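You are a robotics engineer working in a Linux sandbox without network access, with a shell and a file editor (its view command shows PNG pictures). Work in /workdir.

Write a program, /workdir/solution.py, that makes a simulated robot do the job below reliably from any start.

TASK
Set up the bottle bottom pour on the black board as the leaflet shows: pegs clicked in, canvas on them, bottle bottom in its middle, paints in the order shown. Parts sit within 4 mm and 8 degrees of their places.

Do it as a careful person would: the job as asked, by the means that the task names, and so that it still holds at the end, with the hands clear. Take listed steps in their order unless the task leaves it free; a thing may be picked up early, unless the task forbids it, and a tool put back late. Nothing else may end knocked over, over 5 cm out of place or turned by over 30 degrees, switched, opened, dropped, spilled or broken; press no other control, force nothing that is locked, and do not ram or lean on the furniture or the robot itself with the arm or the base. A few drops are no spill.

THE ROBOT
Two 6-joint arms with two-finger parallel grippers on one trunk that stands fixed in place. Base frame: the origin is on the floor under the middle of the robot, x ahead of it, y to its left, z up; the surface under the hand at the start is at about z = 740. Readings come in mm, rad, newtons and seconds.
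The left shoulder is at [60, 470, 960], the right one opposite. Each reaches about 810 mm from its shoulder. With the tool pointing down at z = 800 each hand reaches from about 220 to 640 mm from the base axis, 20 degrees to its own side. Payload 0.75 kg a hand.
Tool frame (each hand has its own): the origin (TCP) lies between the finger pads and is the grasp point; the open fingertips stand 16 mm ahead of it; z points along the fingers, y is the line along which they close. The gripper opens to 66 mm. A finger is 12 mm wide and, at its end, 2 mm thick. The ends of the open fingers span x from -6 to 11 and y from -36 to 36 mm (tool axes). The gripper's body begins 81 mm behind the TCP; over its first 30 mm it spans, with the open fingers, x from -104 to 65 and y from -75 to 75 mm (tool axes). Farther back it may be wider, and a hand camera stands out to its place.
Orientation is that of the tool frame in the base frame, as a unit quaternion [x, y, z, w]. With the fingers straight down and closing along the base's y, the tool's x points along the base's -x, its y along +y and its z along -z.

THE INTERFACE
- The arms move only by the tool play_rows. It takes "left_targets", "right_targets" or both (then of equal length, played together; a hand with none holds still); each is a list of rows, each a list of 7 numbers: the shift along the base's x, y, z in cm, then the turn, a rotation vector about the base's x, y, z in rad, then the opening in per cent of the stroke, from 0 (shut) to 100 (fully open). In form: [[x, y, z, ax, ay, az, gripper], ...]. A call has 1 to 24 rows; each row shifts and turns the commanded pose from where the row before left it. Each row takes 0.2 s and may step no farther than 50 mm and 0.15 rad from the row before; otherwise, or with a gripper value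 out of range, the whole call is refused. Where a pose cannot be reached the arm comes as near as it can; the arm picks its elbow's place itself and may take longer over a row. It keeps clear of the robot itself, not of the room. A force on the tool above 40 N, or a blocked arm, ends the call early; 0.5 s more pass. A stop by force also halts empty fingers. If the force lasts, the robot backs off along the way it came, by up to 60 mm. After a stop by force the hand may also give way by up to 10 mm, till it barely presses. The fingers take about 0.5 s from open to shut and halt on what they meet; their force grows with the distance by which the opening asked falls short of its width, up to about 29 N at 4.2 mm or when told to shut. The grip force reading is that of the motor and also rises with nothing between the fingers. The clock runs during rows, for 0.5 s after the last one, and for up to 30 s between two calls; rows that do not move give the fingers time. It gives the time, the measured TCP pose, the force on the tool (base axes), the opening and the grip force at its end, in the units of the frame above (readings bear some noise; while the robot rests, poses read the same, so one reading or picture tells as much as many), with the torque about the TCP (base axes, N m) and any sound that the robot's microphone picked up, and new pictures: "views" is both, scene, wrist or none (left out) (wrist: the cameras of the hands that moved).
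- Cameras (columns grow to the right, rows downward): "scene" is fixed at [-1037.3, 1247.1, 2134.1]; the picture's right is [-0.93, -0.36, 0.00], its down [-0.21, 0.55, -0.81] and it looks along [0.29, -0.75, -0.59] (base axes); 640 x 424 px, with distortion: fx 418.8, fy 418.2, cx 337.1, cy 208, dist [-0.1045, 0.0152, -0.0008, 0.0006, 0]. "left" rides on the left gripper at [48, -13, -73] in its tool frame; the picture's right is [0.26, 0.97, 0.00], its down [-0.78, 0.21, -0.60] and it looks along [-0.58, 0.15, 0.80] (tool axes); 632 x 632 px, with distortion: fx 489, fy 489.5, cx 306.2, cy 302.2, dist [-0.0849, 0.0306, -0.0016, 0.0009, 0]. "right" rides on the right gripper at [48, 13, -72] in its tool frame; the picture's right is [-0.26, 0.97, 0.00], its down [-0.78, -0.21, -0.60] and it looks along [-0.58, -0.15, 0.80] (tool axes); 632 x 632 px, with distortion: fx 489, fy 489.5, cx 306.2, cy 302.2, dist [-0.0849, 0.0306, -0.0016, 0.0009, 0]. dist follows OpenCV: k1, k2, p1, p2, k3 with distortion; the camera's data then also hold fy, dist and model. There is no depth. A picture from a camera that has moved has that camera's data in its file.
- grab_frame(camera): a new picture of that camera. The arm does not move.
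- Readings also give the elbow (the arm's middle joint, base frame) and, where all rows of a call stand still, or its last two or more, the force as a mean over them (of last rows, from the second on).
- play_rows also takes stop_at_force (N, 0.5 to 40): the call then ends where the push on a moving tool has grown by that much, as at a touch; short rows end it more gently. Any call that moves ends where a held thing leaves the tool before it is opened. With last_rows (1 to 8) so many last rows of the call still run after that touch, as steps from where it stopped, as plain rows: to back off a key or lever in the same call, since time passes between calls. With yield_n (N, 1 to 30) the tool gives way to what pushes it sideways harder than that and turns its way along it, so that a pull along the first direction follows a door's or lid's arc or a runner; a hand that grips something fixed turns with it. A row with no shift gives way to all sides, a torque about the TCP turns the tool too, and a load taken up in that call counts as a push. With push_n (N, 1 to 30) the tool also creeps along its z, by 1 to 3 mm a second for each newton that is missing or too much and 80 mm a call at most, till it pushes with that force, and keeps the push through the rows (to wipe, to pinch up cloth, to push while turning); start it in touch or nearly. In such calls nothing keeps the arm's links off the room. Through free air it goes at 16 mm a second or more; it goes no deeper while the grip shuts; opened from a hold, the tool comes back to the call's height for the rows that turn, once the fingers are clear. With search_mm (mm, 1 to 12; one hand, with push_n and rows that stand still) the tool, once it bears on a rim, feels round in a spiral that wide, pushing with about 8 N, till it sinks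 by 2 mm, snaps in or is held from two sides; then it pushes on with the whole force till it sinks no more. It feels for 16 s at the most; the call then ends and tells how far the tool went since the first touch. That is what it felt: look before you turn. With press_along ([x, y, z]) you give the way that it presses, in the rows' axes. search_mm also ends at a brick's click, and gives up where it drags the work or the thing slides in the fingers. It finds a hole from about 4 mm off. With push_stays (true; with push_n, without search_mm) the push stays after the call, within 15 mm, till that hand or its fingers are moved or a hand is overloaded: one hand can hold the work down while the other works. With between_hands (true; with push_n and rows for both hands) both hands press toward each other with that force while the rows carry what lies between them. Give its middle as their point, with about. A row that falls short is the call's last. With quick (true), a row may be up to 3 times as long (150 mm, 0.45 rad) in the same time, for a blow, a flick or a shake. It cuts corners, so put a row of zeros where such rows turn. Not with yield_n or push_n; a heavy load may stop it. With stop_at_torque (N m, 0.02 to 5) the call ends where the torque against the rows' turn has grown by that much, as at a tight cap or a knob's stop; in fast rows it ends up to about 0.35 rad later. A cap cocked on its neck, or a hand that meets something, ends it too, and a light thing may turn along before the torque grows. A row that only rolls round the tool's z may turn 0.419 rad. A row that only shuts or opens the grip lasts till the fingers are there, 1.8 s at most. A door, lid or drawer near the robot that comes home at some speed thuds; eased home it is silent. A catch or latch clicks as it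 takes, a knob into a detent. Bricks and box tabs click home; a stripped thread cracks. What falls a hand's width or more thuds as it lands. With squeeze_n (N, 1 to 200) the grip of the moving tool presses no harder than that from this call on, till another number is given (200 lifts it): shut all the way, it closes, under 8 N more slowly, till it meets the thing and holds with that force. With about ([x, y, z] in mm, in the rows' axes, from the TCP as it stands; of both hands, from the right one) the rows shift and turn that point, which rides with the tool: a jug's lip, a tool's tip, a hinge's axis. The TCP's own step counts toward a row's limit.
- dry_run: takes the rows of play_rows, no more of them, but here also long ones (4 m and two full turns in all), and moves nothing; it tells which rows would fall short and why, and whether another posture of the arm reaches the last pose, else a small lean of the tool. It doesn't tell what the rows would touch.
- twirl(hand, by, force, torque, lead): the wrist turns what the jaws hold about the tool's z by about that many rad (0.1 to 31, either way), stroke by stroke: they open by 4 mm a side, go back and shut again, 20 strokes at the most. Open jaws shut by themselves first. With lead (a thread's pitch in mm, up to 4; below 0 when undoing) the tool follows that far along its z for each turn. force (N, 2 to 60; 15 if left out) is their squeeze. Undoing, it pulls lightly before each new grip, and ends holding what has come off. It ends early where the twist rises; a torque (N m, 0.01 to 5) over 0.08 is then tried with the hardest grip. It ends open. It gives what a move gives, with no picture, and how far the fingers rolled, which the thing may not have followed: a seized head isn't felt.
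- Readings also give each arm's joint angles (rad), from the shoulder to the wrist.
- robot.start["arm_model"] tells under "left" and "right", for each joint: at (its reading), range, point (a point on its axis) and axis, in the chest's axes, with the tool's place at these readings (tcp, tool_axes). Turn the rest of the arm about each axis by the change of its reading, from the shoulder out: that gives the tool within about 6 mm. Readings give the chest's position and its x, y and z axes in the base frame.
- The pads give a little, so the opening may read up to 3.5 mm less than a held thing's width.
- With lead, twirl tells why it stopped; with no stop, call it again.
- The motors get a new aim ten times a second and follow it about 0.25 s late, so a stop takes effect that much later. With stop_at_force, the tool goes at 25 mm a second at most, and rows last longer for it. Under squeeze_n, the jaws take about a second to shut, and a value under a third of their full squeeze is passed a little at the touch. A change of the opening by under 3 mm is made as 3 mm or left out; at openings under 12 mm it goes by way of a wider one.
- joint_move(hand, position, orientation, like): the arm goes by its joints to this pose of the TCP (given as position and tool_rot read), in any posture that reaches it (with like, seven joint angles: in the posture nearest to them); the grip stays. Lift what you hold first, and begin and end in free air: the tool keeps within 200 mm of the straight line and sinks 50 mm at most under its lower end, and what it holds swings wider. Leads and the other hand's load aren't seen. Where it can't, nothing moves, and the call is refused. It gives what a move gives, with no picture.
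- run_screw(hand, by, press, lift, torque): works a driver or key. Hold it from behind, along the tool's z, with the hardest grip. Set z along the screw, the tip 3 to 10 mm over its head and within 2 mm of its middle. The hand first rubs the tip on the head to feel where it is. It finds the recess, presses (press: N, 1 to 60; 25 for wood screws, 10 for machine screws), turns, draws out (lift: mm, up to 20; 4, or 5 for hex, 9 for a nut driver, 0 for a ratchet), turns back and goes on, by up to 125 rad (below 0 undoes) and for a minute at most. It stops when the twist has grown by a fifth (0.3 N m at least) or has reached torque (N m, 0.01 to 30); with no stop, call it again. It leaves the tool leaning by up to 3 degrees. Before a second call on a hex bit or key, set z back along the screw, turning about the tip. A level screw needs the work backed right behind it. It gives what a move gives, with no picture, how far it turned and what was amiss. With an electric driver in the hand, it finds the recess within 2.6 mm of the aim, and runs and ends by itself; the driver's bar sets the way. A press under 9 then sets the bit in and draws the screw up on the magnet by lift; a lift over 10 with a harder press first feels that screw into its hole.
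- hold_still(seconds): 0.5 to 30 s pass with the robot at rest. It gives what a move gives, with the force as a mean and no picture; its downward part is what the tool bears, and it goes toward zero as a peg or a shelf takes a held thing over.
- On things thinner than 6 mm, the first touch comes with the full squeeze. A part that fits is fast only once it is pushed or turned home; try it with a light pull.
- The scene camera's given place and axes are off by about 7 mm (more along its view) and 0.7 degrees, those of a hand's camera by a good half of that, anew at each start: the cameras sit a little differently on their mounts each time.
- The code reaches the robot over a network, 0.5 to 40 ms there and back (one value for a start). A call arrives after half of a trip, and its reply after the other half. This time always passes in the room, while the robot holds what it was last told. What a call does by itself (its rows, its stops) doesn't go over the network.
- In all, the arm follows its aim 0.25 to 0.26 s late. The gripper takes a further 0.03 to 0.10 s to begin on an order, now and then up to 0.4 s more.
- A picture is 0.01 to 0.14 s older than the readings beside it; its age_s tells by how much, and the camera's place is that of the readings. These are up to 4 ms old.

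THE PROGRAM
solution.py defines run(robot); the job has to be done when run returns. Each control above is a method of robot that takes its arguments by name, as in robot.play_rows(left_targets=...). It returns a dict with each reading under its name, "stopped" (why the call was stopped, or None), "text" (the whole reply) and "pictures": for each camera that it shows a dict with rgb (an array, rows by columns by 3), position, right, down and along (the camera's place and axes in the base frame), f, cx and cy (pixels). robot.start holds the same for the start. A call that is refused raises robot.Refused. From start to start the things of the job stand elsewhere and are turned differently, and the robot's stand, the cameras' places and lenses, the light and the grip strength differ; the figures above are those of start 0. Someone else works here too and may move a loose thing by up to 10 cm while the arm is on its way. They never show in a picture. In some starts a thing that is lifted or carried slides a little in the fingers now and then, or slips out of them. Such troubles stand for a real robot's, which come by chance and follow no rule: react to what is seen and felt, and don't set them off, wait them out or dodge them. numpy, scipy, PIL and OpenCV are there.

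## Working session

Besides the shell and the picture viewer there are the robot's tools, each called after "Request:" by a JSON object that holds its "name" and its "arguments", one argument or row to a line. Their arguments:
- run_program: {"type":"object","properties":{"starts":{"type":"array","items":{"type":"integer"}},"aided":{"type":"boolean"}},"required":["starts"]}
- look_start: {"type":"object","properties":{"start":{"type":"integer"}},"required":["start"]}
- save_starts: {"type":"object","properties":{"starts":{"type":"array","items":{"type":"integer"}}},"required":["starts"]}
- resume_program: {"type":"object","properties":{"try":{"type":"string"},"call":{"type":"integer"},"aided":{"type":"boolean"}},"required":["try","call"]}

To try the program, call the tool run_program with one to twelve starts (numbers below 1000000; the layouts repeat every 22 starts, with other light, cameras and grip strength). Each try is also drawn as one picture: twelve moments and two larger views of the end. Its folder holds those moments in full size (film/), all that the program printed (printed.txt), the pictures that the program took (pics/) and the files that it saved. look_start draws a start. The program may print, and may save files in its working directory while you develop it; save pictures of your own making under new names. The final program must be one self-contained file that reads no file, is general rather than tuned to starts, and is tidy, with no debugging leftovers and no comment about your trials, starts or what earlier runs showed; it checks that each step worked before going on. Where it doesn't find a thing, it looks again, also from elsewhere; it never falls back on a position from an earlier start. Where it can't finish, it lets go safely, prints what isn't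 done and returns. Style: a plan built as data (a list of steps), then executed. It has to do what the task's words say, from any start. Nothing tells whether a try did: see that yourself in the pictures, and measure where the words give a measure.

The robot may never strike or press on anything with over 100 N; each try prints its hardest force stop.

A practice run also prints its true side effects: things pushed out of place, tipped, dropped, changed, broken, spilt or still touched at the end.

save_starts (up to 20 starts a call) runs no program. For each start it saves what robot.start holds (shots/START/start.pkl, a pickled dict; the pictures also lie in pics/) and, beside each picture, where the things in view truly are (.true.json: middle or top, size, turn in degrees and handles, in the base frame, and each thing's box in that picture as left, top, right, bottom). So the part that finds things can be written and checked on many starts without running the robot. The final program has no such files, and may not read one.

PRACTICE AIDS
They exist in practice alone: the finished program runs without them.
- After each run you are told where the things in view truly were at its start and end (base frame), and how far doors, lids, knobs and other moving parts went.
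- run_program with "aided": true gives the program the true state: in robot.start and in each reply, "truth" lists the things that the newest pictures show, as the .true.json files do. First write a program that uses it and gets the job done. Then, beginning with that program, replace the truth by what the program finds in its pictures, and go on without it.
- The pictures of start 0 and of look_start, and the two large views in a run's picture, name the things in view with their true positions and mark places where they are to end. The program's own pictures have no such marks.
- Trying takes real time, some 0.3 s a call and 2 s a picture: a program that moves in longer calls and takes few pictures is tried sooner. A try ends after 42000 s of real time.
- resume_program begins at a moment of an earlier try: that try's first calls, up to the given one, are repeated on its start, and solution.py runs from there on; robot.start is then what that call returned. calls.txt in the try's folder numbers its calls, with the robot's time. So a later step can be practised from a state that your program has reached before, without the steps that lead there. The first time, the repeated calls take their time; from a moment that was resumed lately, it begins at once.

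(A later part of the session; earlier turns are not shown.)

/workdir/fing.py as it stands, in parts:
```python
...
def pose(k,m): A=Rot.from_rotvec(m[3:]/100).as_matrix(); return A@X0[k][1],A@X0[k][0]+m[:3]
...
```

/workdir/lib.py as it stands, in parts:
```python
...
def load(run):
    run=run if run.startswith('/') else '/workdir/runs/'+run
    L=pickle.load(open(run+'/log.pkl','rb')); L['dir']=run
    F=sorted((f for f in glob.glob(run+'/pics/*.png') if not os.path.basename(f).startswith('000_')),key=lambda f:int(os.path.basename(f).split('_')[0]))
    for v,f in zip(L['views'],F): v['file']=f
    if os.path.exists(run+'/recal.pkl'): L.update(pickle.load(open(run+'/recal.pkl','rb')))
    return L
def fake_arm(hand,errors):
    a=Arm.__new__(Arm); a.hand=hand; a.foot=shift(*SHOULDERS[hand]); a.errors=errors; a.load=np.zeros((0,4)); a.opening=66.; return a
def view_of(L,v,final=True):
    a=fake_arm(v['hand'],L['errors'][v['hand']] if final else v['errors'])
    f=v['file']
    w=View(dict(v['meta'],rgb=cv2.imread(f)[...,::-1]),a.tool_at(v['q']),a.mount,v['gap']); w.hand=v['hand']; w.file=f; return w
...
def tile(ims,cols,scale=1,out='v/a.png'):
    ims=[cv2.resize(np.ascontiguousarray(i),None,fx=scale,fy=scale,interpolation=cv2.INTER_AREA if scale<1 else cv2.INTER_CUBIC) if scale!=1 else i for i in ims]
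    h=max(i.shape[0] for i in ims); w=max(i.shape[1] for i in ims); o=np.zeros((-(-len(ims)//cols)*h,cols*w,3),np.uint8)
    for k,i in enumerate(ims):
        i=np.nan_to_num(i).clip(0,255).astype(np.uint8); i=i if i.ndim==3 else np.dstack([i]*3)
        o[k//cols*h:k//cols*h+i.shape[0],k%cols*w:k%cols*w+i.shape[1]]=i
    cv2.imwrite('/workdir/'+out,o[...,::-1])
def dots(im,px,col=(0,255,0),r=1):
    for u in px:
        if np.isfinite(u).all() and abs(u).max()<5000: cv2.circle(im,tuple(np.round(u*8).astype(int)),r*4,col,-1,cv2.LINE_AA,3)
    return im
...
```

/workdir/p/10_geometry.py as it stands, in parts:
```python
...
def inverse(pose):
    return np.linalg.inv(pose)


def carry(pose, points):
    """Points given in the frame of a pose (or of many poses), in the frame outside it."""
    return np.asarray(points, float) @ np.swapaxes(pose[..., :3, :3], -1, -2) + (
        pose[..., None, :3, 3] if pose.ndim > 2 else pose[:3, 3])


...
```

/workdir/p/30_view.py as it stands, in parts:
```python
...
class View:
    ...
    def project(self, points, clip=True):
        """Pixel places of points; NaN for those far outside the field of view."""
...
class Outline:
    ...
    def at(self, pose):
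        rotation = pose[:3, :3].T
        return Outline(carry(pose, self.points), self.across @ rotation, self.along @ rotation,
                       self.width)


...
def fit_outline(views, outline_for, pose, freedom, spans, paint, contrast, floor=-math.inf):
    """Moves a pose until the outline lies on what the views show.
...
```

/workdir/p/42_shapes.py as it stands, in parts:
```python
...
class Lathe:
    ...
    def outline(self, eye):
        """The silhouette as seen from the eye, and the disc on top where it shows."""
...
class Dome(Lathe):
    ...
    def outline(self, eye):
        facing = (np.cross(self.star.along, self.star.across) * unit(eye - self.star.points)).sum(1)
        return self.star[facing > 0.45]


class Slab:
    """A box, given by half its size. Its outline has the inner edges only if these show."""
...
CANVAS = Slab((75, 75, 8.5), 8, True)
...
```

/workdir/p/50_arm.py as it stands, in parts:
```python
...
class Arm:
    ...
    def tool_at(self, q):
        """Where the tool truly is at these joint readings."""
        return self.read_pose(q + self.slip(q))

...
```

```bash
cd /workdir && for f in d/log.py d/body.py d/trace.py d/setup.py d/e1.py d/e2.py show.py t3.py world.py lib.py; do echo "#### $f"; cat $f; done; nproc; free -g
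```

```text
#### d/log.py
# ---- development only: log of all calls
import pickle, time as _time, traceback, base64, io, os
np.set_printoptions(precision=1, suppress=True, linewidth=170)
_LOG = open('dev.txt', 'w')
def say(*a): print(*a, file=_LOG, flush=True)
class Spy:
    def __init__(s, robot):
        s._r = robot; s.start = robot.start; s.Refused = robot.Refused; s.log = []; s.views = []; s.tag = ''; s.n = 0; s.states = {}
    def __getattr__(s, name):
        f = getattr(s._r, name)
        def call(**k):
            s.n += 1
            try: r = f(**k)
            except s.Refused as e: say('#%d REFUSED' % s.n, name, str(e)[:200]); raise
            s.log.append((name, k, {a: b for a, b in r.items() if a != 'pictures'}, s.n, s.tag))
            extra = [l for l in r['text'].split('\n') if l.strip() and not l.startswith(('time', 'left_', 'right_', 'chest', 'picture', 'truth')) and 'allow a turn' not in l]
            if name != 'grab_frame' and (extra or r['stopped']): say('   #%d' % s.n, r['stopped'], '|'.join(extra)[:300])
            return r
        return call
    def save(s, **extra):
        pickle.dump(dict(log=s.log, views=s.views, start={a: b for a, b in s.start.items() if a != 'pictures'}, **extra), open('log.pkl', 'wb'))
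def _photograph(arm):
    r = arm.robot.grab_frame(camera=arm.hand); picture = r['pictures'][arm.hand]
    arm.robot.views.append(dict(hand=arm.hand, q=arm.q.copy(), gap=arm.gap, errors=arm.errors.copy(), tag=arm.robot.tag, call=arm.robot.n, truth=r.get('truth'),
                                meta={a: b for a, b in picture.items() if a != 'rgb'}))
    v = View(picture, arm.tool, arm.mount, arm.gap); v.number = len(arm.robot.views) - 1; v.truth = r.get('truth'); return v
Arm.photograph = _photograph
def fmt(d): return '[%.1f %.1f %.1f | %.1f %.1f %.1f]' % (*d[:3], *np.degrees(d[3:]))
def state_of(w):
    return dict(n=w.arms[0].robot.n, arms=[dict(errors=a.errors, aim=a.aim, trim=a.trim, opening=a.opening) for a in w.arms], parked=[a.hand for a in w.parked],
                board=w.scene.board, trays=w.scene.trays, fixtures=[(b.pose, b.half) for b in w.scene.fixtures], poses=[p.pose for p in w.scene.parts], order=getattr(w, 'order', None))
def checkpoint(w, name):
    say('== checkpoint', name, 'call', w.arms[0].robot.n); pickle.dump(state_of(w), open('state_%s.pkl' % name.replace(' ', '_'), 'wb'))
def restore(w, S):
    for a, d in zip(w.arms, S['arms']): vars(a).update(d)
    w.arms[0].robot.n = S['n']; w.parked = {a for a in w.arms if a.hand in S['parked']}; w.scene = Scene(S['board']); w.scene.trays = S['trays']; w.surveyed = True
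    w.scene.fixtures = [Block(*b) for b in S['fixtures']]; w.order = S['order']
    for p, P in zip(w.scene.parts, S['poses']): p.pose = P
MOVES = []
def _rec(name):
    f = getattr(Arm, name)
    def g(a, *x, **k):
        q0, aim0 = a.q.copy(), a.aim.copy(); r = f(a, *x, **k)
        MOVES.append(dict(kind=name, hand=a.hand, q0=q0, aim0=aim0, aims=np.array(x[0]) if x else None, aim=a.aim.copy(), q=a.q.copy(), n=a.robot.n, F=a.reply[a.hand + '_force'], t=a.reply['time'], opts=k)); return r
    setattr(Arm, name, g)
_rec('play'); _rec('swing')
#### d/body.py
def run(robot):
    robot = Spy(robot); w = Worker(robot)
    try:
        body(robot, w)
    except Exception:
        say(traceback.format_exc()); print(traceback.format_exc()[-600:])
    finally:
        robot.save(moves=MOVES, errors={a.hand: a.errors for a in w.arms}, board=w.scene and w.scene.board)
#### d/trace.py
def traced(cls, name, show):
    f = getattr(cls, name)
    def g(self, *a, **k):
        r = f(self, *a, **k); t = show(self, r, *a, **k)
        if t: say(t)
        return r
    setattr(cls, name, g)
def force(a): return np.array(a.reply[a.hand + '_force']).round()
VERBOSE = False
traced(Arm, 'glide', lambda a, r, goal, *x, **k: VERBOSE and '    #%d glide err %s F%s' % (a.robot.n, fmt(difference(a.tool, goal)), force(a)))
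traced(Arm, 'press', lambda a, r, goal, f: '  #%d press %d %s F%s' % (a.robot.n, f, difference(a.tool, goal)[:3], force(a)))
traced(Arm, 'grip', lambda a, r, o, *x, **k: o == 0 and '  #%d shut gap %.1f' % (a.robot.n, a.gap))
traced(Worker, 'approach', lambda w, r, a, goal, *x: (VERBOSE or norm(difference(a.tool, goal)[:3]) > 1.5) and '  #%d approach err %s' % (a.robot.n, fmt(difference(a.tool, goal))))
LAST = []
_fit = Part.fit
def fit(*a, **k): r = _fit(*a, **k); LAST[:] = [r]; return r
Part.fit = fit
traced(Worker, 'confirm', lambda w, r, part, view, pose: '  v%d confirm %s %s %d/%d' % (view.number, r is not None, fmt(difference(LAST[0].pose, pose)), LAST[0].hits, LAST[0].in_sight))
_inspect = Worker.inspect_grip
def inspect(w, part):
    before = inverse(w.grip); v, f = _inspect(w, part); say('  v%d in hand %s %d/%d gap %.1f' % (v.number, fmt(difference(inverse(w.grip), before)), f.hits, f.in_sight, w.held[0].gap)); w.arms[0].robot.views[-1]['held'] = (part.name, inverse(w.grip)); return v, f
Worker.inspect_grip = inspect
def describe(h): return '%s g%d tilt %.0f cost %.1f' % (h.arm.hand, h.grips.width, 180 - np.degrees(lean(h.tool)), h.cost)
traced(Worker, 'locate', lambda w, r, part: '  v%d located %s lean %.0f' % (len(w.arms[0].robot.views) - 1, part.pose[:3, 3], np.degrees(lean(part.pose))))
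_plan_move = plan_move
def plan_move(scene, arms, part, goal, held=None):
    a, b = _plan_move(scene, arms, part, goal, held); say(' plan', part.name, 'held' if held else describe(a), '->', describe(b), 'GOAL' if norm(b.pose[:3, 3] - goal[:3, 3]) < 1 else b.pose[:3, 3].round()); return a, b
#### d/setup.py
def body(robot, w):
    t = _time.time(); robot.tag = 'cal'; w.calibrate(); say('cal', _time.time() - t)
    robot.tag = 'leaflet'; w.order = w.read_leaflet(); say(w.order, _time.time() - t)
    robot.tag = 'survey'; w.survey(); w.surveyed = True; say('survey', _time.time() - t)
    for a in w.arms: w.park(a)
    checkpoint(w, 'ready')
    for p in w.scene.parts: say(p.name, p.pose[:3, 3], np.degrees(lean(p.pose)).round())
#### d/e1.py
def body(robot, w):
    restore(w, STATE); S = w.scene
    for step in make_plan(S, w.order):
        if w.in_place(step): continue
        for k in range(4):
            if w.in_place(step): break
            w.advance(step)
        say('miss', np.round(step.part.miss(S.board @ step.place), 2)); checkpoint(w, step.part.name)
    for a in w.arms: w.park(a)
#### d/e2.py
def body(robot, w):
    restore(w, STATE); S = w.scene; step = make_plan(S, w.order)[0]; peg = step.part; goal = S.board @ step.place
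    a, b = plan_move(S, w.arms, peg, goal); w.take(peg, a); w.inspect_grip(peg); h = w.bring(peg, goal, b.pose); arm = h.arm
    tip = lambda: carry(inverse(goal) @ arm.tool @ inverse(w.held[1].tools[0]), [0, 0, -17.5]) + [0, 0, 17.5]
    for k in range(10):
        w.approach(arm, shift(z=13.5) @ h.tool, Z, 0); t0 = tip()
        arm.glide(shift(z=5) @ h.tool, 3); t1 = tip(); F = force(arm)
        say('try', t0, '->', t1, F)
        if t1[2] < 7.5:
            for z in (2, -1, -4, -8, -12, -16, -20):
                arm.play([arm.aim + arm.solve(shift(z=-3.5) @ arm.tool, np.sign(arm.q[4])) - arm.q]); say('  push', tip(), force(arm))
            break
        arm.glide(shift(z=18) @ h.tool)
    w.inspect_grip(peg); arm.relax(); say('relaxed', tip(), force(arm))
    w.release(peg, h); w.locate(peg); say(peg.miss(goal))
#### show.py
"""show.py RUN scale cols v1 v2 ... [crop=x0,y0,size]: views with the markings and the held part drawn in"""
from lib import *
L=load(sys.argv[1]); ims=[]; crop=[a for a in sys.argv if a.startswith('crop=')]; plain='plain' in sys.argv
S=Scene(L['board'])
for k in [int(a) for a in sys.argv[4:] if a.isdigit()]:
    v=L['views'][k]; w=view_of(L,v,False); im=np.ascontiguousarray(w.rgb)
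    if not plain:
        dots(im,w.project(MARKINGS.at(L['board']).points),(0,255,0))
        if 'held' in v:
            p=[p for p in S.parts if p.name==v['held'][0]][0]; P=w.tool@v['held'][1]
            dots(im,w.project(p.shape.outline(carry(inverse(P),w.eye)).at(P).points),(0,255,255))
    if crop: x,y,s=map(int,crop[0][5:].split(',')); im=np.ascontiguousarray(im[y:y+s,x:x+s])
    cv2.putText(im,str(k),(5,25),0,0.8,(255,0,255),2); ims.append(im)
tile(ims,int(sys.argv[3]),float(sys.argv[2]))
#### t3.py
from world import *
def one(run):
    S,arms=world(run); o=run[-2:]+' '; t0=time.time()
    goals=[S.board@shift(*h)@shift(z=6.5) for h in HOLES]+[S.board@shift(*SQUARE_MIDDLE)@shift(z=32.5),S.board@shift(*SQUARE_MIDDLE)@shift(z=53.5)]+[S.board@shift(*s)@shift(z=13) for s in SOCKETS]
    order=S.pegs+[S.canvas,S.dome]+[S.pots[p] for p in('navy','white','turquoise','green','yellow')]
    for p,g in zip(order,goals):
        o+='|'+p.name[0]
        for k in range(4):
            try: a,b=plan_move(S,arms,p,g)
            except Trouble as e: o+=' '+str(e)[:16]; break
            o+=' %s%d:%.0f,%.0f'%(a.arm.hand[0].upper(),p.grips.index(a.grips),a.cost,b.cost); p.pose=b.pose
            if norm(b.pose[:3,3]-g[:3,3])<1: break
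        p.pose=g
    return o+' %.0fs'%(time.time()-t0)
for o in pmap(one,good()): print(o)
#### world.py
from lib import *
def world(run,fresh=False):
    L=load(run); arms=[fake_arm(h,L['errors'][h]) for h in SIDES]; S=Scene(L['board']); T=truths(L); V=views_of(L,'survey'); f=run+'/world.pkl'
    if fresh or not os.path.exists(f):
        W=dict(trays=find_trays(V),pegs=[x.pose for x in find_pegs(V,[480,0],700)],dome=best_fit(find_domes(V,[480,0,761],700)).pose)
        t=[t for t in T if t['name']=='small blank canvas'][0]; W['canvas']=best_fit(find_canvases(showing(V,t['at'],7),t['at'],100)).pose
        for p in PAINTS:
            x=[f for f in find_pots(V,p,[480,0],700) if norm(f.pose[:3,3]-W['dome'][:3,3])>35]; x=x and best_fit(x); t=[t for t in T if t['name'].startswith(p)][0]; W[p]=x.pose if x else tpose(t)
            if not x or norm(x.pose[:3,3]-t['at'])>9: print('miss',run,p)
        pickle.dump(W,open(f,'wb'))
    W=pickle.load(open(f,'rb')); S.trays=W['trays']; t=[t for t in T if 'leaflet' in t['name']][0]; S.add_leaflet(shift(*t['at'][:2],740)@turn(2,t['yw'])@shift(0,-97,0))
    for p,P in zip(S.parts,W['pegs']+[W['canvas'],W['dome']]+[W[p] for p in PAINTS]): p.pose=S.rested(p,P)
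    S.add_stand(); return S,arms
def good(): return [r for r in surveys() if not r.endswith('33')]
#### lib.py
import glob,pickle,sys,json,os,time
for _f in sorted(glob.glob('/workdir/p/*.py')): exec(compile(open(_f).read(),_f,'exec'))
np.set_printoptions(precision=2, suppress=True, linewidth=200)
def runs(n): return sorted(glob.glob(f'/workdir/runs/{n}'))
def load(run):
    run=run if run.startswith('/') else '/workdir/runs/'+run
    L=pickle.load(open(run+'/log.pkl','rb')); L['dir']=run
    F=sorted((f for f in glob.glob(run+'/pics/*.png') if not os.path.basename(f).startswith('000_')),key=lambda f:int(os.path.basename(f).split('_')[0]))
    for v,f in zip(L['views'],F): v['file']=f
    if os.path.exists(run+'/recal.pkl'): L.update(pickle.load(open(run+'/recal.pkl','rb')))
    return L
def fake_arm(hand,errors):
    a=Arm.__new__(Arm); a.hand=hand; a.foot=shift(*SHOULDERS[hand]); a.errors=errors; a.load=np.zeros((0,4)); a.opening=66.; return a
def view_of(L,v,final=True):
    a=fake_arm(v['hand'],L['errors'][v['hand']] if final else v['errors'])
    f=v['file']
    w=View(dict(v['meta'],rgb=cv2.imread(f)[...,::-1]),a.tool_at(v['q']),a.mount,v['gap']); w.hand=v['hand']; w.file=f; return w
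def views_of(L,tag,hand=None): return [view_of(L,v) for v in L['views'] if v['tag']==tag and hand in (None,v['hand'])]
def tile(ims,cols,scale=1,out='v/a.png'):
    ims=[cv2.resize(np.ascontiguousarray(i),None,fx=scale,fy=scale,interpolation=cv2.INTER_AREA if scale<1 else cv2.INTER_CUBIC) if scale!=1 else i for i in ims]
    h=max(i.shape[0] for i in ims); w=max(i.shape[1] for i in ims); o=np.zeros((-(-len(ims)//cols)*h,cols*w,3),np.uint8)
    for k,i in enumerate(ims):
        i=np.nan_to_num(i).clip(0,255).astype(np.uint8); i=i if i.ndim==3 else np.dstack([i]*3)
        o[k//cols*h:k//cols*h+i.shape[0],k%cols*w:k%cols*w+i.shape[1]]=i
    cv2.imwrite('/workdir/'+out,o[...,::-1])
def dots(im,px,col=(0,255,0),r=1):
    for u in px:
        if np.isfinite(u).all() and abs(u).max()<5000: cv2.circle(im,tuple(np.round(u*8).astype(int)),r*4,col,-1,cv2.LINE_AA,3)
    return im
def colour(rgb): return rgb
def truths(L):
    T={}
    for t in list(L['start'].get('truth') or [])+[t for v in L['views'] for t in (v['truth'] or [])]:
        k=(t['name'],)+tuple(t['centre'])
        if not any(o[0]==k[0] and norm(np.subtract(o[1:],k[1:]))<8 for o in T): T[k]=t
    B=[t for t in T.values() if 'black' in t['name']][0]
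    A=L['board']@inverse(shift(B['centre'][0],B['centre'][1],761)@turn(2,rad(B['yaw'])))
    return [dict(t,at=carry(A,t['centre']),yw=rad(t['yaw'])+heading(A[:,0])) for t in T.values()]
def plane(view,pose,w,h,res,gridstep=None):
    x,y=np.meshgrid(np.arange(-w,w,res),np.arange(h,-h,-res)); im=np.nan_to_num(view.read(colour,carry(pose,np.stack([x,y,0*x],-1)))).clip(0,255).astype(np.uint8)
    return gridded(im,w,h,res,gridstep) if gridstep else im
def gridded(im,w,h,res,g):
    im=np.ascontiguousarray(np.nan_to_num(im).clip(0,255).astype(np.uint8))
    for a in np.arange(-(w//g)*g,w,g):
        for b in np.arange(-(h//g)*g,h,g): cv2.circle(im,(round((a+w)/res),round((h-b)/res)),2 if a%(5*g)==0 and b%(5*g)==0 else 1,(255,0,255) if a==0 or b==0 else (0,200,0),-1)
    return im
def surveys(): return [r for r in runs('01[012]_*') if not r.endswith('start40')]
def tpose(t): return shift(*t['at'])@turn(2,t['yw'])@turn(1,rad(t['tilt']))
def pmap(f,items):
    import multiprocessing as mp
    with mp.Pool(2) as P: return P.map(f,items,1)
2
               total        used        free      shared  buff/cache   available
Mem:               3           0           3           0           0           3
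Swap:              0           0           0
```

```bash
cd /workdir && cat runs/023_start0/dev.txt | head -80; python show.py 023_start0 1 2 14 17
```

```text
 plan peg 3 left g35 tilt 10 cost 1.7 -> left g35 tilt 0 cost 0.5 [312. -12. 770.]
  v0 confirm True [-0.0 -0.1 -0.8 | -1.0 -3.1 1.4] 49/49
  #319 shut gap 33.9
  v1 in hand [-1.4 -0.0 1.6 | 1.0 0.0 0.4] 31/33 gap 33.9
  v2 in hand [0.3 -0.1 -0.4 | 0.3 -0.0 0.2] 33/33 gap 33.9
  v3 confirm False [0.1 3.2 0.0 | -0.0 0.3 6.6] 5/49
  v5 located [311.3   5.  770.6] lean 89
 plan peg 3 right g19 tilt 26 cost 1.2 -> right g19 tilt 65 cost 0.8 GOAL
  v6 confirm True [0.2 -0.5 -0.2 | -0.0 -0.4 -0.1] 47/47
  #351 shut gap 17.1
  v7 in hand [0.6 0.0 -0.3 | -0.1 -0.4 0.2] 34/34 gap 17.1
  v8 in hand [-0.2 -0.0 0.6 | 0.2 0.3 -0.4] 32/34 gap 17.1
  #362 press 8 [-0.2 -0.1  3.4] F[-3. -3. 16.]
   #363 None heard: snap
  #363 press 15 [-0.5 -0.1  0.4] F[-2. -2. 22.]
  v9 confirm True [1.0 0.4 0.5 | 0.0 0.7 -0.0] 26/26
miss [1.2 0. ]
== checkpoint peg 3 call 367
 plan peg 4 left g19 tilt 25 cost 0.1 -> left g19 tilt 65 cost 0.4 GOAL
  v10 confirm True [0.4 0.2 -0.4 | -0.0 0.1 -0.3] 49/50
  #379 shut gap 17.1
  v11 in hand [0.4 -0.1 0.7 | -0.1 -0.6 0.2] 33/33 gap 17.1
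  v12 in hand [-0.3 -0.0 0.4 | -0.0 -0.2 0.1] 33/33 gap 17.1
  #389 press 8 [-0.   0.3  3.5] F[-4.  6. 20.]
  #390 press 15 [-0.1  0.2  1.2] F[-2.  3. 20.]
   #391 None heard: snap
  #391 press 22 [-0.1  0.2 -0.2] F[-1.  3. 25.]
  v13 confirm True [0.3 -0.3 -0.2 | 1.3 1.3 -0.0] 22/22
miss [0.4 0. ]
== checkpoint peg 4 call 395
 plan canvas left g17 tilt 66 cost 2.2 -> left g17 tilt 64 cost 2.4 GOAL
  v14 confirm False [4.9 -5.4 -1.4 | -0.2 -0.7 1.9] 29/36
  v16 located [495.9 249.7 785.3] lean 0
 plan canvas left g17 tilt 66 cost 2.2 -> left g17 tilt 64 cost 2.4 GOAL
  v17 confirm False [5.4 -7.0 -0.2 | -0.9 0.9 -2.0] 34/34
  v19 located [496.1 249.8 785.2] lean 0
 plan canvas left g17 tilt 66 cost 2.2 -> left g17 tilt 64 cost 2.4 GOAL
  v20 confirm False [4.9 -6.7 -0.4 | -0.9 1.0 -1.8] 36/36
  v22 located [495.6 249.5 785.5] lean 0
 plan canvas left g17 tilt 66 cost 2.2 -> left g17 tilt 64 cost 2.4 GOAL
  v23 confirm False [5.0 -6.2 -0.5 | -0.9 0.8 -1.6] 36/37
  v25 located [496.  249.5 785.7] lean 0
miss [317.1   0. ]
== checkpoint canvas call 454
 plan bottle bottom right g57 tilt 0 cost 0.0 -> right g57 tilt 0 cost 0.0 GOAL
  v26 confirm True [-0.5 0.3 -0.1 | 0.1 -1.2 -0.1] 43/47
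  #465 shut gap 55.2
  v27 in hand [-1.1 -0.0 0.7 | -0.3 -1.0 0.4] 24/44 gap 55.2
  v28 in hand [-0.3 -0.2 0.3 | 0.3 -2.5 -0.5] 32/44 gap 55.2
  v29 confirm False [-3.7 -1.8 -0.0 | -0.9 1.6 -16.4] 6/47
  v31 located [384.1 -45.4 773.8] lean 1
 plan bottle bottom right g57 tilt 1 cost 0.0 -> right g57 tilt 0 cost 0.0 GOAL
  v32 confirm True [0.3 0.7 -0.0 | 0.8 -0.9 -0.2] 40/46
  #493 shut gap 54.0
  v33 in hand [1.7 -0.3 -1.0 | -0.6 5.2 1.7] 28/41 gap 54.0
  v34 in hand [0.2 0.0 -0.3 | 0.0 0.4 0.2] 29/41 gap 54.0
  v35 confirm False [-1.6 1.2 0.0 | -0.8 -3.7 -3.7] 8/46
  v37 located [386.2 -45.  773.6] lean 0
 plan bottle bottom right g57 tilt 0 cost 0.0 -> right g57 tilt 0 cost 0.0 GOAL
  v38 confirm True [0.0 -0.5 -0.0 | -0.6 0.1 0.0] 43/47
  #524 shut gap 54.9
  v39 in hand [-0.6 -0.9 -1.2 | -0.1 -0.8 0.2] 29/41 gap 54.9
  v40 in hand [-0.6 -0.0 0.6 | -0.0 -1.1 -0.4] 31/44 gap 54.9
  v41 confirm False [-0.4 -0.3 0.0 | -0.3 0.4 -10.6] 7/48
  v43 located [383.7 -45.1 773.8] lean 1
 plan bottle bottom right g57 tilt 1 cost 0.0 -> right g57 tilt 0 cost 0.0 GOAL
  v44 confirm True [0.4 0.9 -0.0 | 0.5 -1.5 -0.4] 40/47
  #552 shut gap 54.6
  v45 in hand [-0.1 -0.8 0.3 | -0.2 -1.5 0.2] 31/44 gap 54.6
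  v46 in hand [-0.7 -0.3 1.2 | -0.6 -1.1 -0.5] 34/44 gap 54.6
  v47 confirm False [-2.3 0.6 -0.0 | -3.2 3.3 -15.7] 7/49
  v49 located [383.6 -45.4 773.8] lean 1
miss [40.7  0. ]
== checkpoint bottle bottom call 571
 plan navy paint right g42 tilt 38 cost 0.3 -> right g42 tilt 46 cost 1.7 GOAL
  v50 confirm True [0.7 -0.2 -0.7 | 0.1 -0.0 -0.4] 39/47
  #581 shut gap 40.6
  v51 in hand [-1.8 0.1 1.0 | -0.5 -3.1 -0.5] 39/49 gap 40.6
  v52 in hand [0.2 -0.1 1.2 | -0.0 1.9 -0.1] 33/44 gap 40.6
  v53 confirm True [0.4 -1.2 -0.1 | -1.0 0.7 0.0] 51/56
```

View /workdir/start0/pics/000_scene.png

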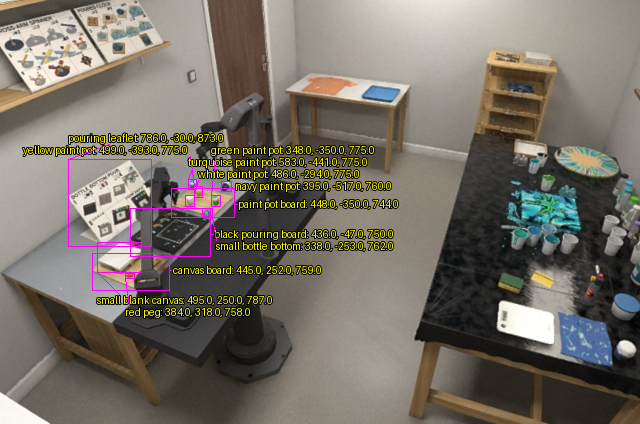

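```bash
cd /workdir && cat > t5.py <<'E'
from lib import *
L=load('023_start0'); S=pickle.load(open('runs/023_start0/state_canvas.pkl','rb')); P=S['poses'][4]; print(P, S['board'])
ims=[]
for k in (14,15,16,17):
    w=view_of(L,L['views'][k],False); im=np.ascontiguousarray(w.rgb); print(L['views'][k]['q'], w.eye)
    dots(im,w.project(CANVAS.outline(carry(inverse(P),w.eye)).at(P).points),(255,0,255),2); ims.append(im)
tile(ims,2,1)
E
python t5.py
```

```text
[[  1.     0.02   0.   496.02]
 [ -0.02   1.    -0.   249.47]
 [ -0.     0.     1.   785.66]
 [  0.     0.     0.     1.  ]] [[ -0.01   1.     0.   434.23]
 [ -1.    -0.01   0.   -47.81]
 [  0.     0.     1.   761.  ]
 [  0.     0.     0.     1.  ]]
[ 0.15  0.94  1.42 -1.16  1.42  0.81] [486.49 421.72 834.61]
[ 0.06  0.69  1.43 -0.96  1.7  -0.09] [476.43 384.58 982.47]
[-0.52  0.49  1.35 -0.08  1.53 -0.32] [ 399.22  227.41 1004.67]
[ 0.15  0.95  1.42 -1.17  1.42  0.81] [486.86 421.75 833.1 ]
```

View /workdir/v/a.png

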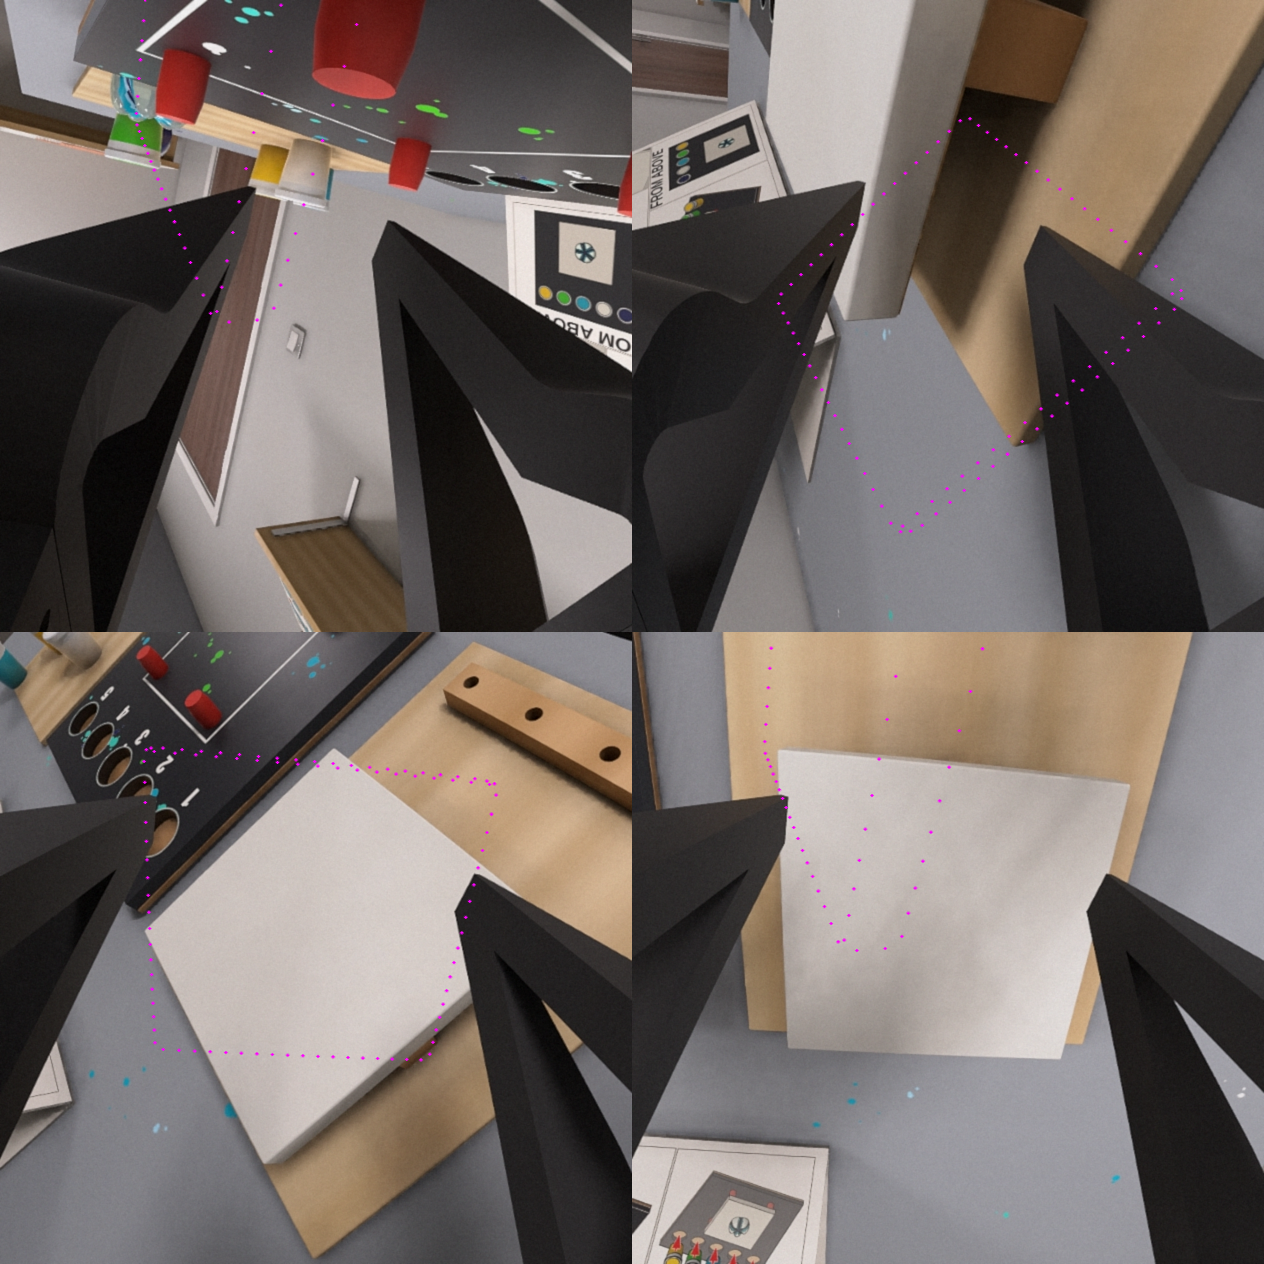

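```bash
cd /workdir && ls runs/023_start0/pics | head -8; ls runs/023_start0/pics/*.png | wc -l; python -c "
from lib import *
L=load('023_start0'); print(len(L['views']), [v['call'] for v in L['views']][:5])"; ls runs/023_start0/pics | tail -4; tail -30 runs/023_start0/dev.txt
```

```text
348_left.json
348_left.png
354_left.json
354_left.png
364_left.json
364_left.png
369_left.json
369_left.png
60
59 [311, 321, 325, 330, 334]
677_right.json
677_right.png
683_right.json
683_right.png
  v52 in hand [0.2 -0.1 1.2 | -0.0 1.9 -0.1] 33/44 gap 40.6
  v53 confirm True [0.4 -1.2 -0.1 | -1.0 0.7 0.0] 51/56
miss [1.3 0. ]
== checkpoint navy paint call 596
 plan white paint right g47 tilt 38 cost 0.4 -> right g47 tilt 38 cost 0.4 GOAL
  v54 confirm True [0.6 -0.1 -0.1 | 0.0 0.2 0.0] 26/27
  #606 shut gap 45.1
  v55 in hand [-1.7 -0.2 0.6 | 0.1 -2.2 -0.0] 30/37 gap 45.1
  v56 in hand [0.7 0.4 -0.7 | -0.6 -1.3 0.4] 30/38 gap 45.1
  v57 confirm True [-1.1 -1.3 -0.3 | -0.6 0.4 0.0] 28/28
miss [1.7 0. ]
== checkpoint white paint call 621
 plan turquoise paint right g47 tilt 30 cost 0.1 -> right g47 tilt 30 cost 0.1 GOAL
  v58 confirm True [0.6 -0.5 -0.1 | -1.2 -1.0 0.0] 53/57
  #635 approach err [4.2 -4.1 15.6 | -0.0 -1.3 -0.9]
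  #636 shut gap 0.0
Traceback (most recent call last):
  File "solution.py", line 1787, in run
    body(robot, w)
    ~~~~^^^^^^^^^^
  File "solution.py", line 1825, in body
    w.advance(step)
    ~~~~~~~~~^^^^^^
  File "solution.py", line 1704, in advance
    if not self.take(part, source):
           ~~~~~~~~~^^^^^^^^^^^^^^
  File "solution.py", line 1612, in take
    raise Trouble(f'the fingers missed the {part.name}')
<run_path>.Trouble: the fingers missed the turquoise paint
```

```bash
cd /workdir && sed -i "s/for v,f in zip(L\['views'\],F): v\['file'\]=f/for v,f in zip(L['views'],F[len(F)-len(L['views']):]): v['file']=f/" lib.py && python t5.py
```

```text
[[  1.     0.02   0.   496.02]
 [ -0.02   1.    -0.   249.47]
 [ -0.     0.     1.   785.66]
 [  0.     0.     0.     1.  ]] [[ -0.01   1.     0.   434.23]
 [ -1.    -0.01   0.   -47.81]
 [  0.     0.     1.   761.  ]
 [  0.     0.     0.     1.  ]]
[ 0.15  0.94  1.42 -1.16  1.42  0.81] [486.49 421.72 834.61]
[ 0.06  0.69  1.43 -0.96  1.7  -0.09] [476.43 384.58 982.47]
[-0.52  0.49  1.35 -0.08  1.53 -0.32] [ 399.22  227.41 1004.67]
[ 0.15  0.95  1.42 -1.17  1.42  0.81] [486.86 421.75 833.1 ]
```

View /workdir/v/a.png

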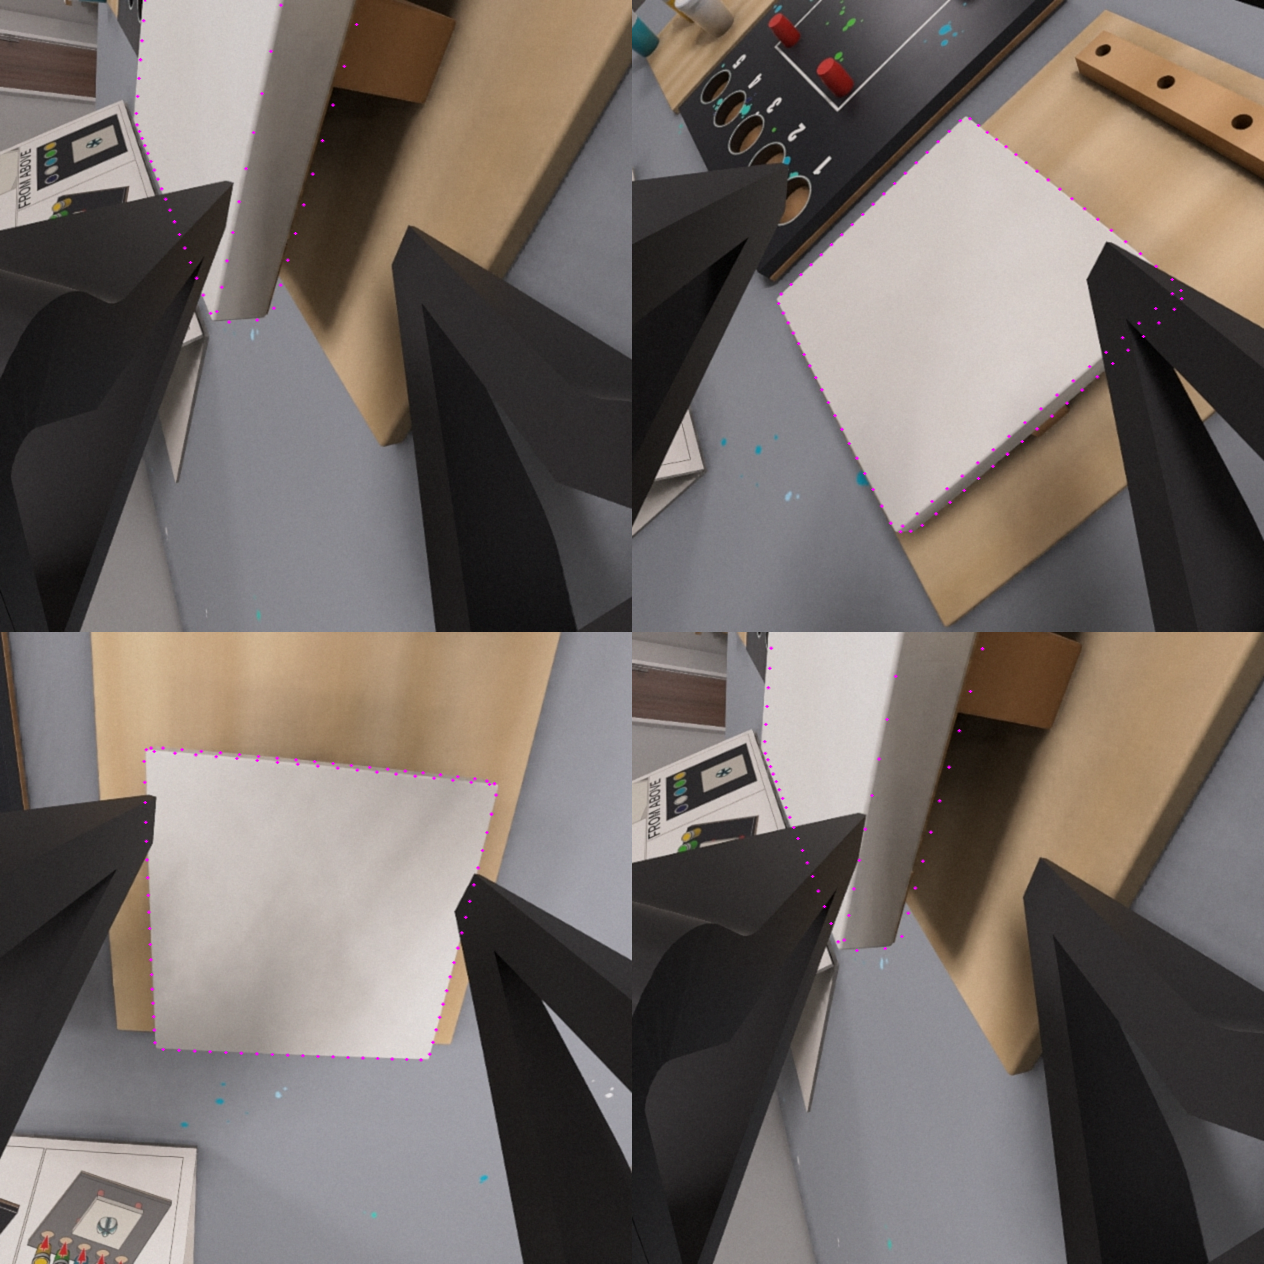

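```bash
cd /workdir && python - <<'E'
import json,glob
for t in json.load(open(sorted(glob.glob('shots/*/pics/*scene.true.json'))[0])) if True else []:
    print(t if isinstance(t,str) else {k:v for k,v in t.items() if k!='box'})
E
cat > t6.py <<'E'
from lib import *
L=load('023_start0'); S=pickle.load(open('runs/023_start0/state_canvas.pkl','rb')); P=S['poses'][4]
V=[view_of(L,L['views'][k],False) for k in range(14,26)]
for hx in (75,74.5,74):
  for hz in (8.5,8,7.5,7):
    C=Slab((hx,hx,hz),4,True)
    f=fit_outline(V,C.outline,P,[4,4,4,.05,.05,.1],(5,3,2,1,.7,.7),colours,14)
    print(hx,hz,f.hits,f.in_sight,round(f.share,2),f.pose[:3,3])
E
python t6.py
```

```text
time_s
things
75 8.5 1329 1622 0.82 [495.78 249.6  785.7 ]
75 8 1412 1620 0.87 [495.75 249.6  786.24]
75 7.5 1452 1605 0.9 [495.74 249.68 786.71]
75 7 1367 1607 0.85 [495.75 249.8  787.07]
74.5 8.5 1432 1617 0.89 [495.5  249.89 786.19]
74.5 8 1441 1619 0.89 [495.49 249.98 786.7 ]
74.5 7.5 1432 1603 0.89 [495.49 250.07 787.15]
74.5 7 1323 1603 0.83 [495.48 250.11 787.6 ]
74 8.5 1078 1607 0.67 [495.22 250.32 786.74]
74 8 1083 1617 0.67 [495.32 250.49 787.16]
74 7.5 1088 1604 0.68 [495.4  250.56 787.58]
74 7 1015 1606 0.63 [495.51 250.58 788.07]
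```

```bash
cd /workdir && python - <<'E'
import json,glob
for t in json.load(open(sorted(glob.glob('shots/*/pics/*scene.true.json'))[0]))['things']:
    print({k:v for k,v in t.items() if k!='box'})
E
python show.py 023_start0 2.4 2 14 15 crop=100,60,280 plain
```

```text
{'name': 'black pouring board', 'centre': [436.0, -47.0, 750.0], 'size': [300.0, 300.0, 21.0], 'yaw': -91.0, 'tilt': 0, 'foot_top_z': [740.0, 761.0]}
{'name': 'small blank canvas', 'centre': [495.0, 250.0, 787.0], 'size': [150.0, 150.0, 17.0], 'yaw': -91.0, 'tilt': 0, 'foot_top_z': [779.0, 796.0]}
{'name': 'small bottle bottom', 'centre': [338.0, -253.0, 762.0], 'size': [56.0, 57.0, 25.0], 'yaw': -73.0, 'tilt': 0, 'foot_top_z': [749.0, 774.0]}
{'name': 'navy paint pot', 'centre': [395.0, -517.0, 760.0], 'size': [47.0, 47.0, 52.0], 'yaw': 4.0, 'tilt': 83, 'foot_top_z': [729.0, 792.0]}
{'name': 'white paint pot', 'centre': [486.0, -294.0, 775.0], 'size': [47.0, 47.0, 52.0], 'yaw': -133.0, 'tilt': 0, 'foot_top_z': [749.0, 801.0]}
{'name': 'turquoise paint pot', 'centre': [583.0, -441.0, 775.0], 'size': [47.0, 47.0, 52.0], 'yaw': 34.0, 'tilt': 0, 'foot_top_z': [749.0, 801.0]}
{'name': 'green paint pot', 'centre': [348.0, -350.0, 775.0], 'size': [47.0, 47.0, 52.0], 'yaw': -91.0, 'tilt': 0, 'foot_top_z': [749.0, 801.0]}
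{'name': 'yellow paint pot', 'centre': [499.0, -393.0, 775.0], 'size': [47.0, 47.0, 52.0], 'yaw': 24.0, 'tilt': 0, 'foot_top_z': [749.0, 801.0]}
{'name': 'red peg', 'centre': [384.0, 318.0, 758.0], 'size': [19.0, 19.0, 35.0], 'yaw': -78.0, 'tilt': 90, 'foot_top_z': [749.0, 768.0]}
{'name': 'red peg', 'centre': [522.0, 125.0, 749.0], 'size': [19.0, 19.0, 35.0], 'yaw': -108.0, 'tilt': 90, 'foot_top_z': [738.0, 761.0]}
{'name': 'paint pot board', 'centre': [448.0, -350.0, 744.0], 'size': [220.0, 300.0, 9.0], 'yaw': -90.0, 'tilt': 0, 'foot_top_z': [740.0, 749.0]}
{'name': 'canvas board', 'centre': [445.0, 252.0, 759.0], 'size': [220.0, 300.0, 39.0], 'yaw': -91.0, 'tilt': 0, 'foot_top_z': [740.0, 779.0]}
{'name': 'pouring leaflet', 'centre': [786.0, -30.0, 873.0], 'size': [420.0, 193.0, 265.0], 'yaw': -93.0, 'tilt': 0, 'foot_top_z': [740.0, 1005.0]}
```

View /workdir/v/a.png

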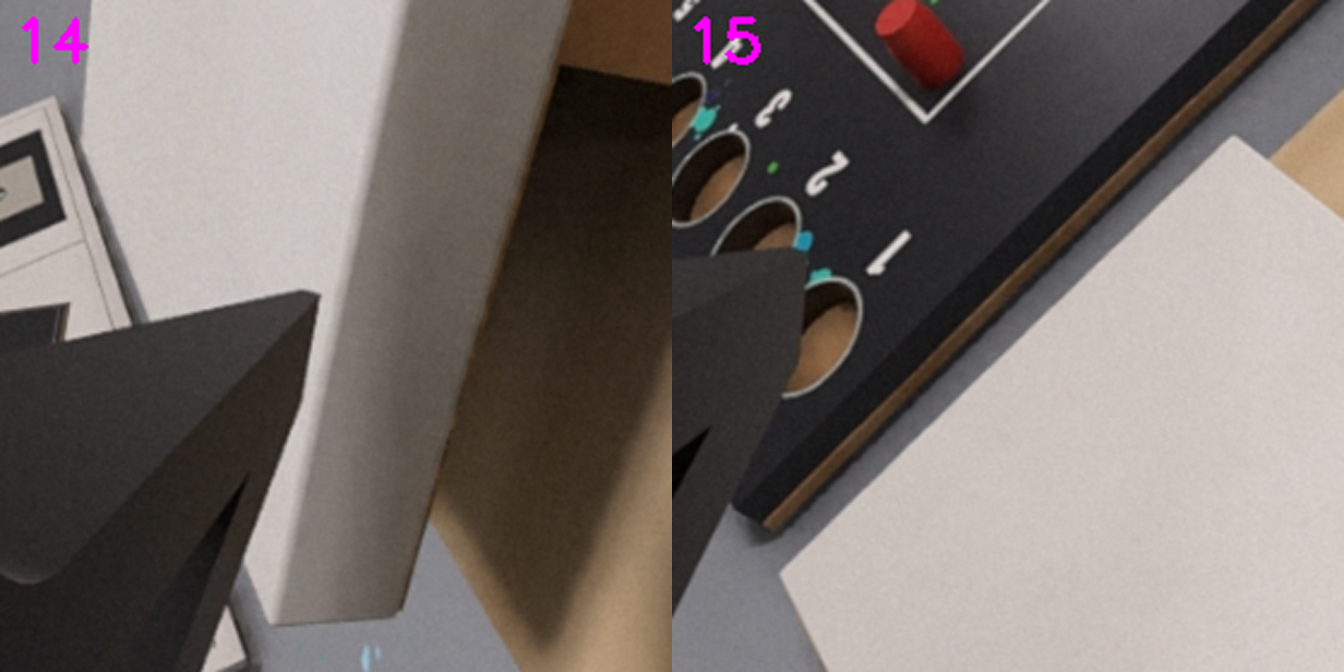

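```bash
cd /workdir && ls runs/023_start0 runs/023_start0/film; python - <<'E'
from lib import *
L=load('023_start0'); S=pickle.load(open('runs/023_start0/state_white_paint.pkl','rb')); a=fake_arm('right',S['arms'][1]['errors'])
for p in S['poses'][6:]: print(p[:3,3])
for m in L['moves']:
    if m['n']>=626: print(m['n'],m['kind'],a.tool_at(m['q'])[:3,3],a.tool_at(m['aim'])[:3,3],m['F'],m['t'])
print(a.tool_at(m['q']))
E
tail -20 runs/023_start0/calls.txt | cut -c1-200
```

```text
runs/023_start0:
calls.txt
dev.txt
film
film.png
log.pkl
pics
printed.txt
solution.py
state_bottle_bottom.pkl
state_canvas.pkl
state_navy_paint.pkl
state_peg_3.pkl
state_peg_4.pkl
state_white_paint.pkl

runs/023_start0/film:
00_249s.png
01_276s.png
02_308s.png
03_342s.png
04_383s.png
05_425s.png
06_472s.png
07_524s.png
08_583s.png
09_649s.png
10_720s.png
11_782s.png
[538.2   65.53 773.9 ]
[535.96   7.51 773.73]
[ 349.22 -350.73  774.6 ]
[ 584.02 -441.58  774.69]
[ 499.91 -393.47  774.68]
627 play [ 584.58 -440.24  819.13] [ 585.38 -439.44  821.42] [5.2, -1.0, 3.1] 763.4
628 play [ 582.51 -440.09  821.89] [ 589.72 -442.8   849.41] [10.8, 0.9, -6.3] 764.6
629 play [ 584.14 -441.23  820.62] [ 590.15 -443.24  826.37] [-18.3, 2.1, 3.4] 765.7
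630 play [ 585.97 -445.13  817.27] [ 585.62 -443.48  802.28] [-12.5, -1.3, 21.2] 767.7
631 play [ 587.36 -445.3   817.09] [ 584.74 -440.53  797.66] [2.8, -5.7, 27.0] 769.0
632 play [ 587.97 -445.52  817.42] [ 584.23 -439.41  796.21] [-9.5, -2.6, 23.4] 770.4
633 play [ 588.19 -445.49  817.21] [ 584.23 -439.41  796.21] [-19.9, -2.0, 24.6] 771.7
634 play [ 588.46 -445.38  817.23] [ 583.69 -439.28  796.32] [1.8, -4.9, 23.8] 773.0
635 play [ 588.67 -445.39  817.24] [ 584.23 -439.41  796.21] [-4.0, -3.9, 23.6] 774.4
636 play [ 590.67 -456.74  813.67] [ 584.23 -439.41  796.21] [-0.5, -9.6, 17.5] 778.9
637 play [ 586.61 -456.94  808.21] [ 584.23 -439.41  796.21] [-8.8, -7.7, 17.2] 780.3
638 play [ 583.62 -439.03  847.86] [ 591.98 -437.62  878.71] [-1.8, 0.4, -7.2] 782.0
[[   0.13   -0.99   -0.06  583.62]
 [  -0.87   -0.15    0.47 -439.03]
 [  -0.48   -0.01   -0.88  847.86]
 [   0.      0.      0.      1.  ]]
619 752.5 s play_rows
620 755.0 s play_rows
621 755.1 s grab_frame
622 758.3 s joint_move
623 759.8 s joint_move
624 760.7 s play_rows
625 761.8 s play_rows
626 761.9 s grab_frame
627 763.4 s play_rows
628 764.6 s play_rows
629 765.7 s play_rows
630 767.7 s play_rows
631 769.0 s play_rows
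632 770.4 s play_rows
633 771.7 s play_rows
634 773.0 s play_rows
635 774.4 s play_rows
636 778.9 s play_rows
637 780.3 s play_rows
638 782.0 s play_rows
```

```bash
cd /workdir && cat > solution.py <<'E'
def run(robot):
    r = robot.grab_frame(camera='right')
    print(r['right_finger_gap'], [(t['name'], t['centre']) for t in r['truth'] if 'turq' in t['name']])
E
```

```text
(no output)
```

Request:
{"name": "resume_program", "arguments": {
  "try": "023_start0",
  "call": 629,
  "aided": true
}}

```text
start 0: the program crashed; ended at 766 s after 1 calls; force stops 0; side effects: none; picture: runs/024_start0/film.png
truly, at the start (base frame, mm): black pouring board middle [436.0, -47.0, 750.0], turned -91.0 degrees; small blank canvas middle [495.0, 250.0, 787.0], turned -91.0 degrees; small bottle bottom middle [338.0, -253.0, 762.0], turned -73.0 degrees; navy paint pot middle [395.0, -517.0, 760.0], turned 4.0 degrees; white paint pot middle [486.0, -294.0, 775.0], turned -133.0 degrees; turquoise paint pot middle [583.0, -441.0, 775.0], turned 34.0 degrees; green paint pot middle [348.0, -350.0, 775.0], turned -91.0 degrees; yellow paint pot middle [499.0, -393.0, 775.0], turned 24.0 degrees; red peg middle [384.0, 318.0, 758.0], turned -78.0 degrees; red peg middle [522.0, 125.0, 749.0], turned -108.0 degrees; paint pot board middle [448.0, -350.0, 744.0], turned -90.0 degrees; canvas board middle [445.0, 252.0, 759.0], turned -91.0 degrees; pouring leaflet middle [786.0, -30.0, 873.0], turned -93.0 degrees
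truly, at the end (base frame, mm): black pouring board middle [436.0, -47.0, 750.0], turned -91.0 degrees; small blank canvas middle [495.0, 250.0, 787.0], turned -91.0 degrees; small bottle bottom middle [383.0, -44.0, 774.0], turned -92.0 degrees; navy paint pot middle [538.0, 67.0, 775.0], turned 128.0 degrees; white paint pot middle [536.0, 8.0, 775.0], turned 116.0 degrees; turquoise paint pot middle [562.0, -423.0, 775.0], turned 32.0 degrees; green paint pot middle [348.0, -350.0, 775.0], turned -91.0 degrees; yellow paint pot middle [499.0, -393.0, 775.0], turned 24.0 degrees; red peg middle [447.0, 14.0, 768.0], turned 83.0 degrees; red peg middle [445.0, -109.0, 768.0], turned 136.0 degrees; red peg middle [321.0, -108.0, 768.0], turned -103.0 degrees; paint pot board middle [448.0, -350.0, 744.0], turned -90.0 degrees; canvas board middle [445.0, 252.0, 759.0], turned -91.0 degrees
Traceback (most recent call last):
  File "solution.py", line 3, in run
    print(r['right_finger_gap'], [(t['name'], t['centre']) for t in r['truth'] if 'turq' in t['name']])
          ~^^^^^^^^^^^^^^^^^^^^
KeyError: 'right_finger_gap'
```

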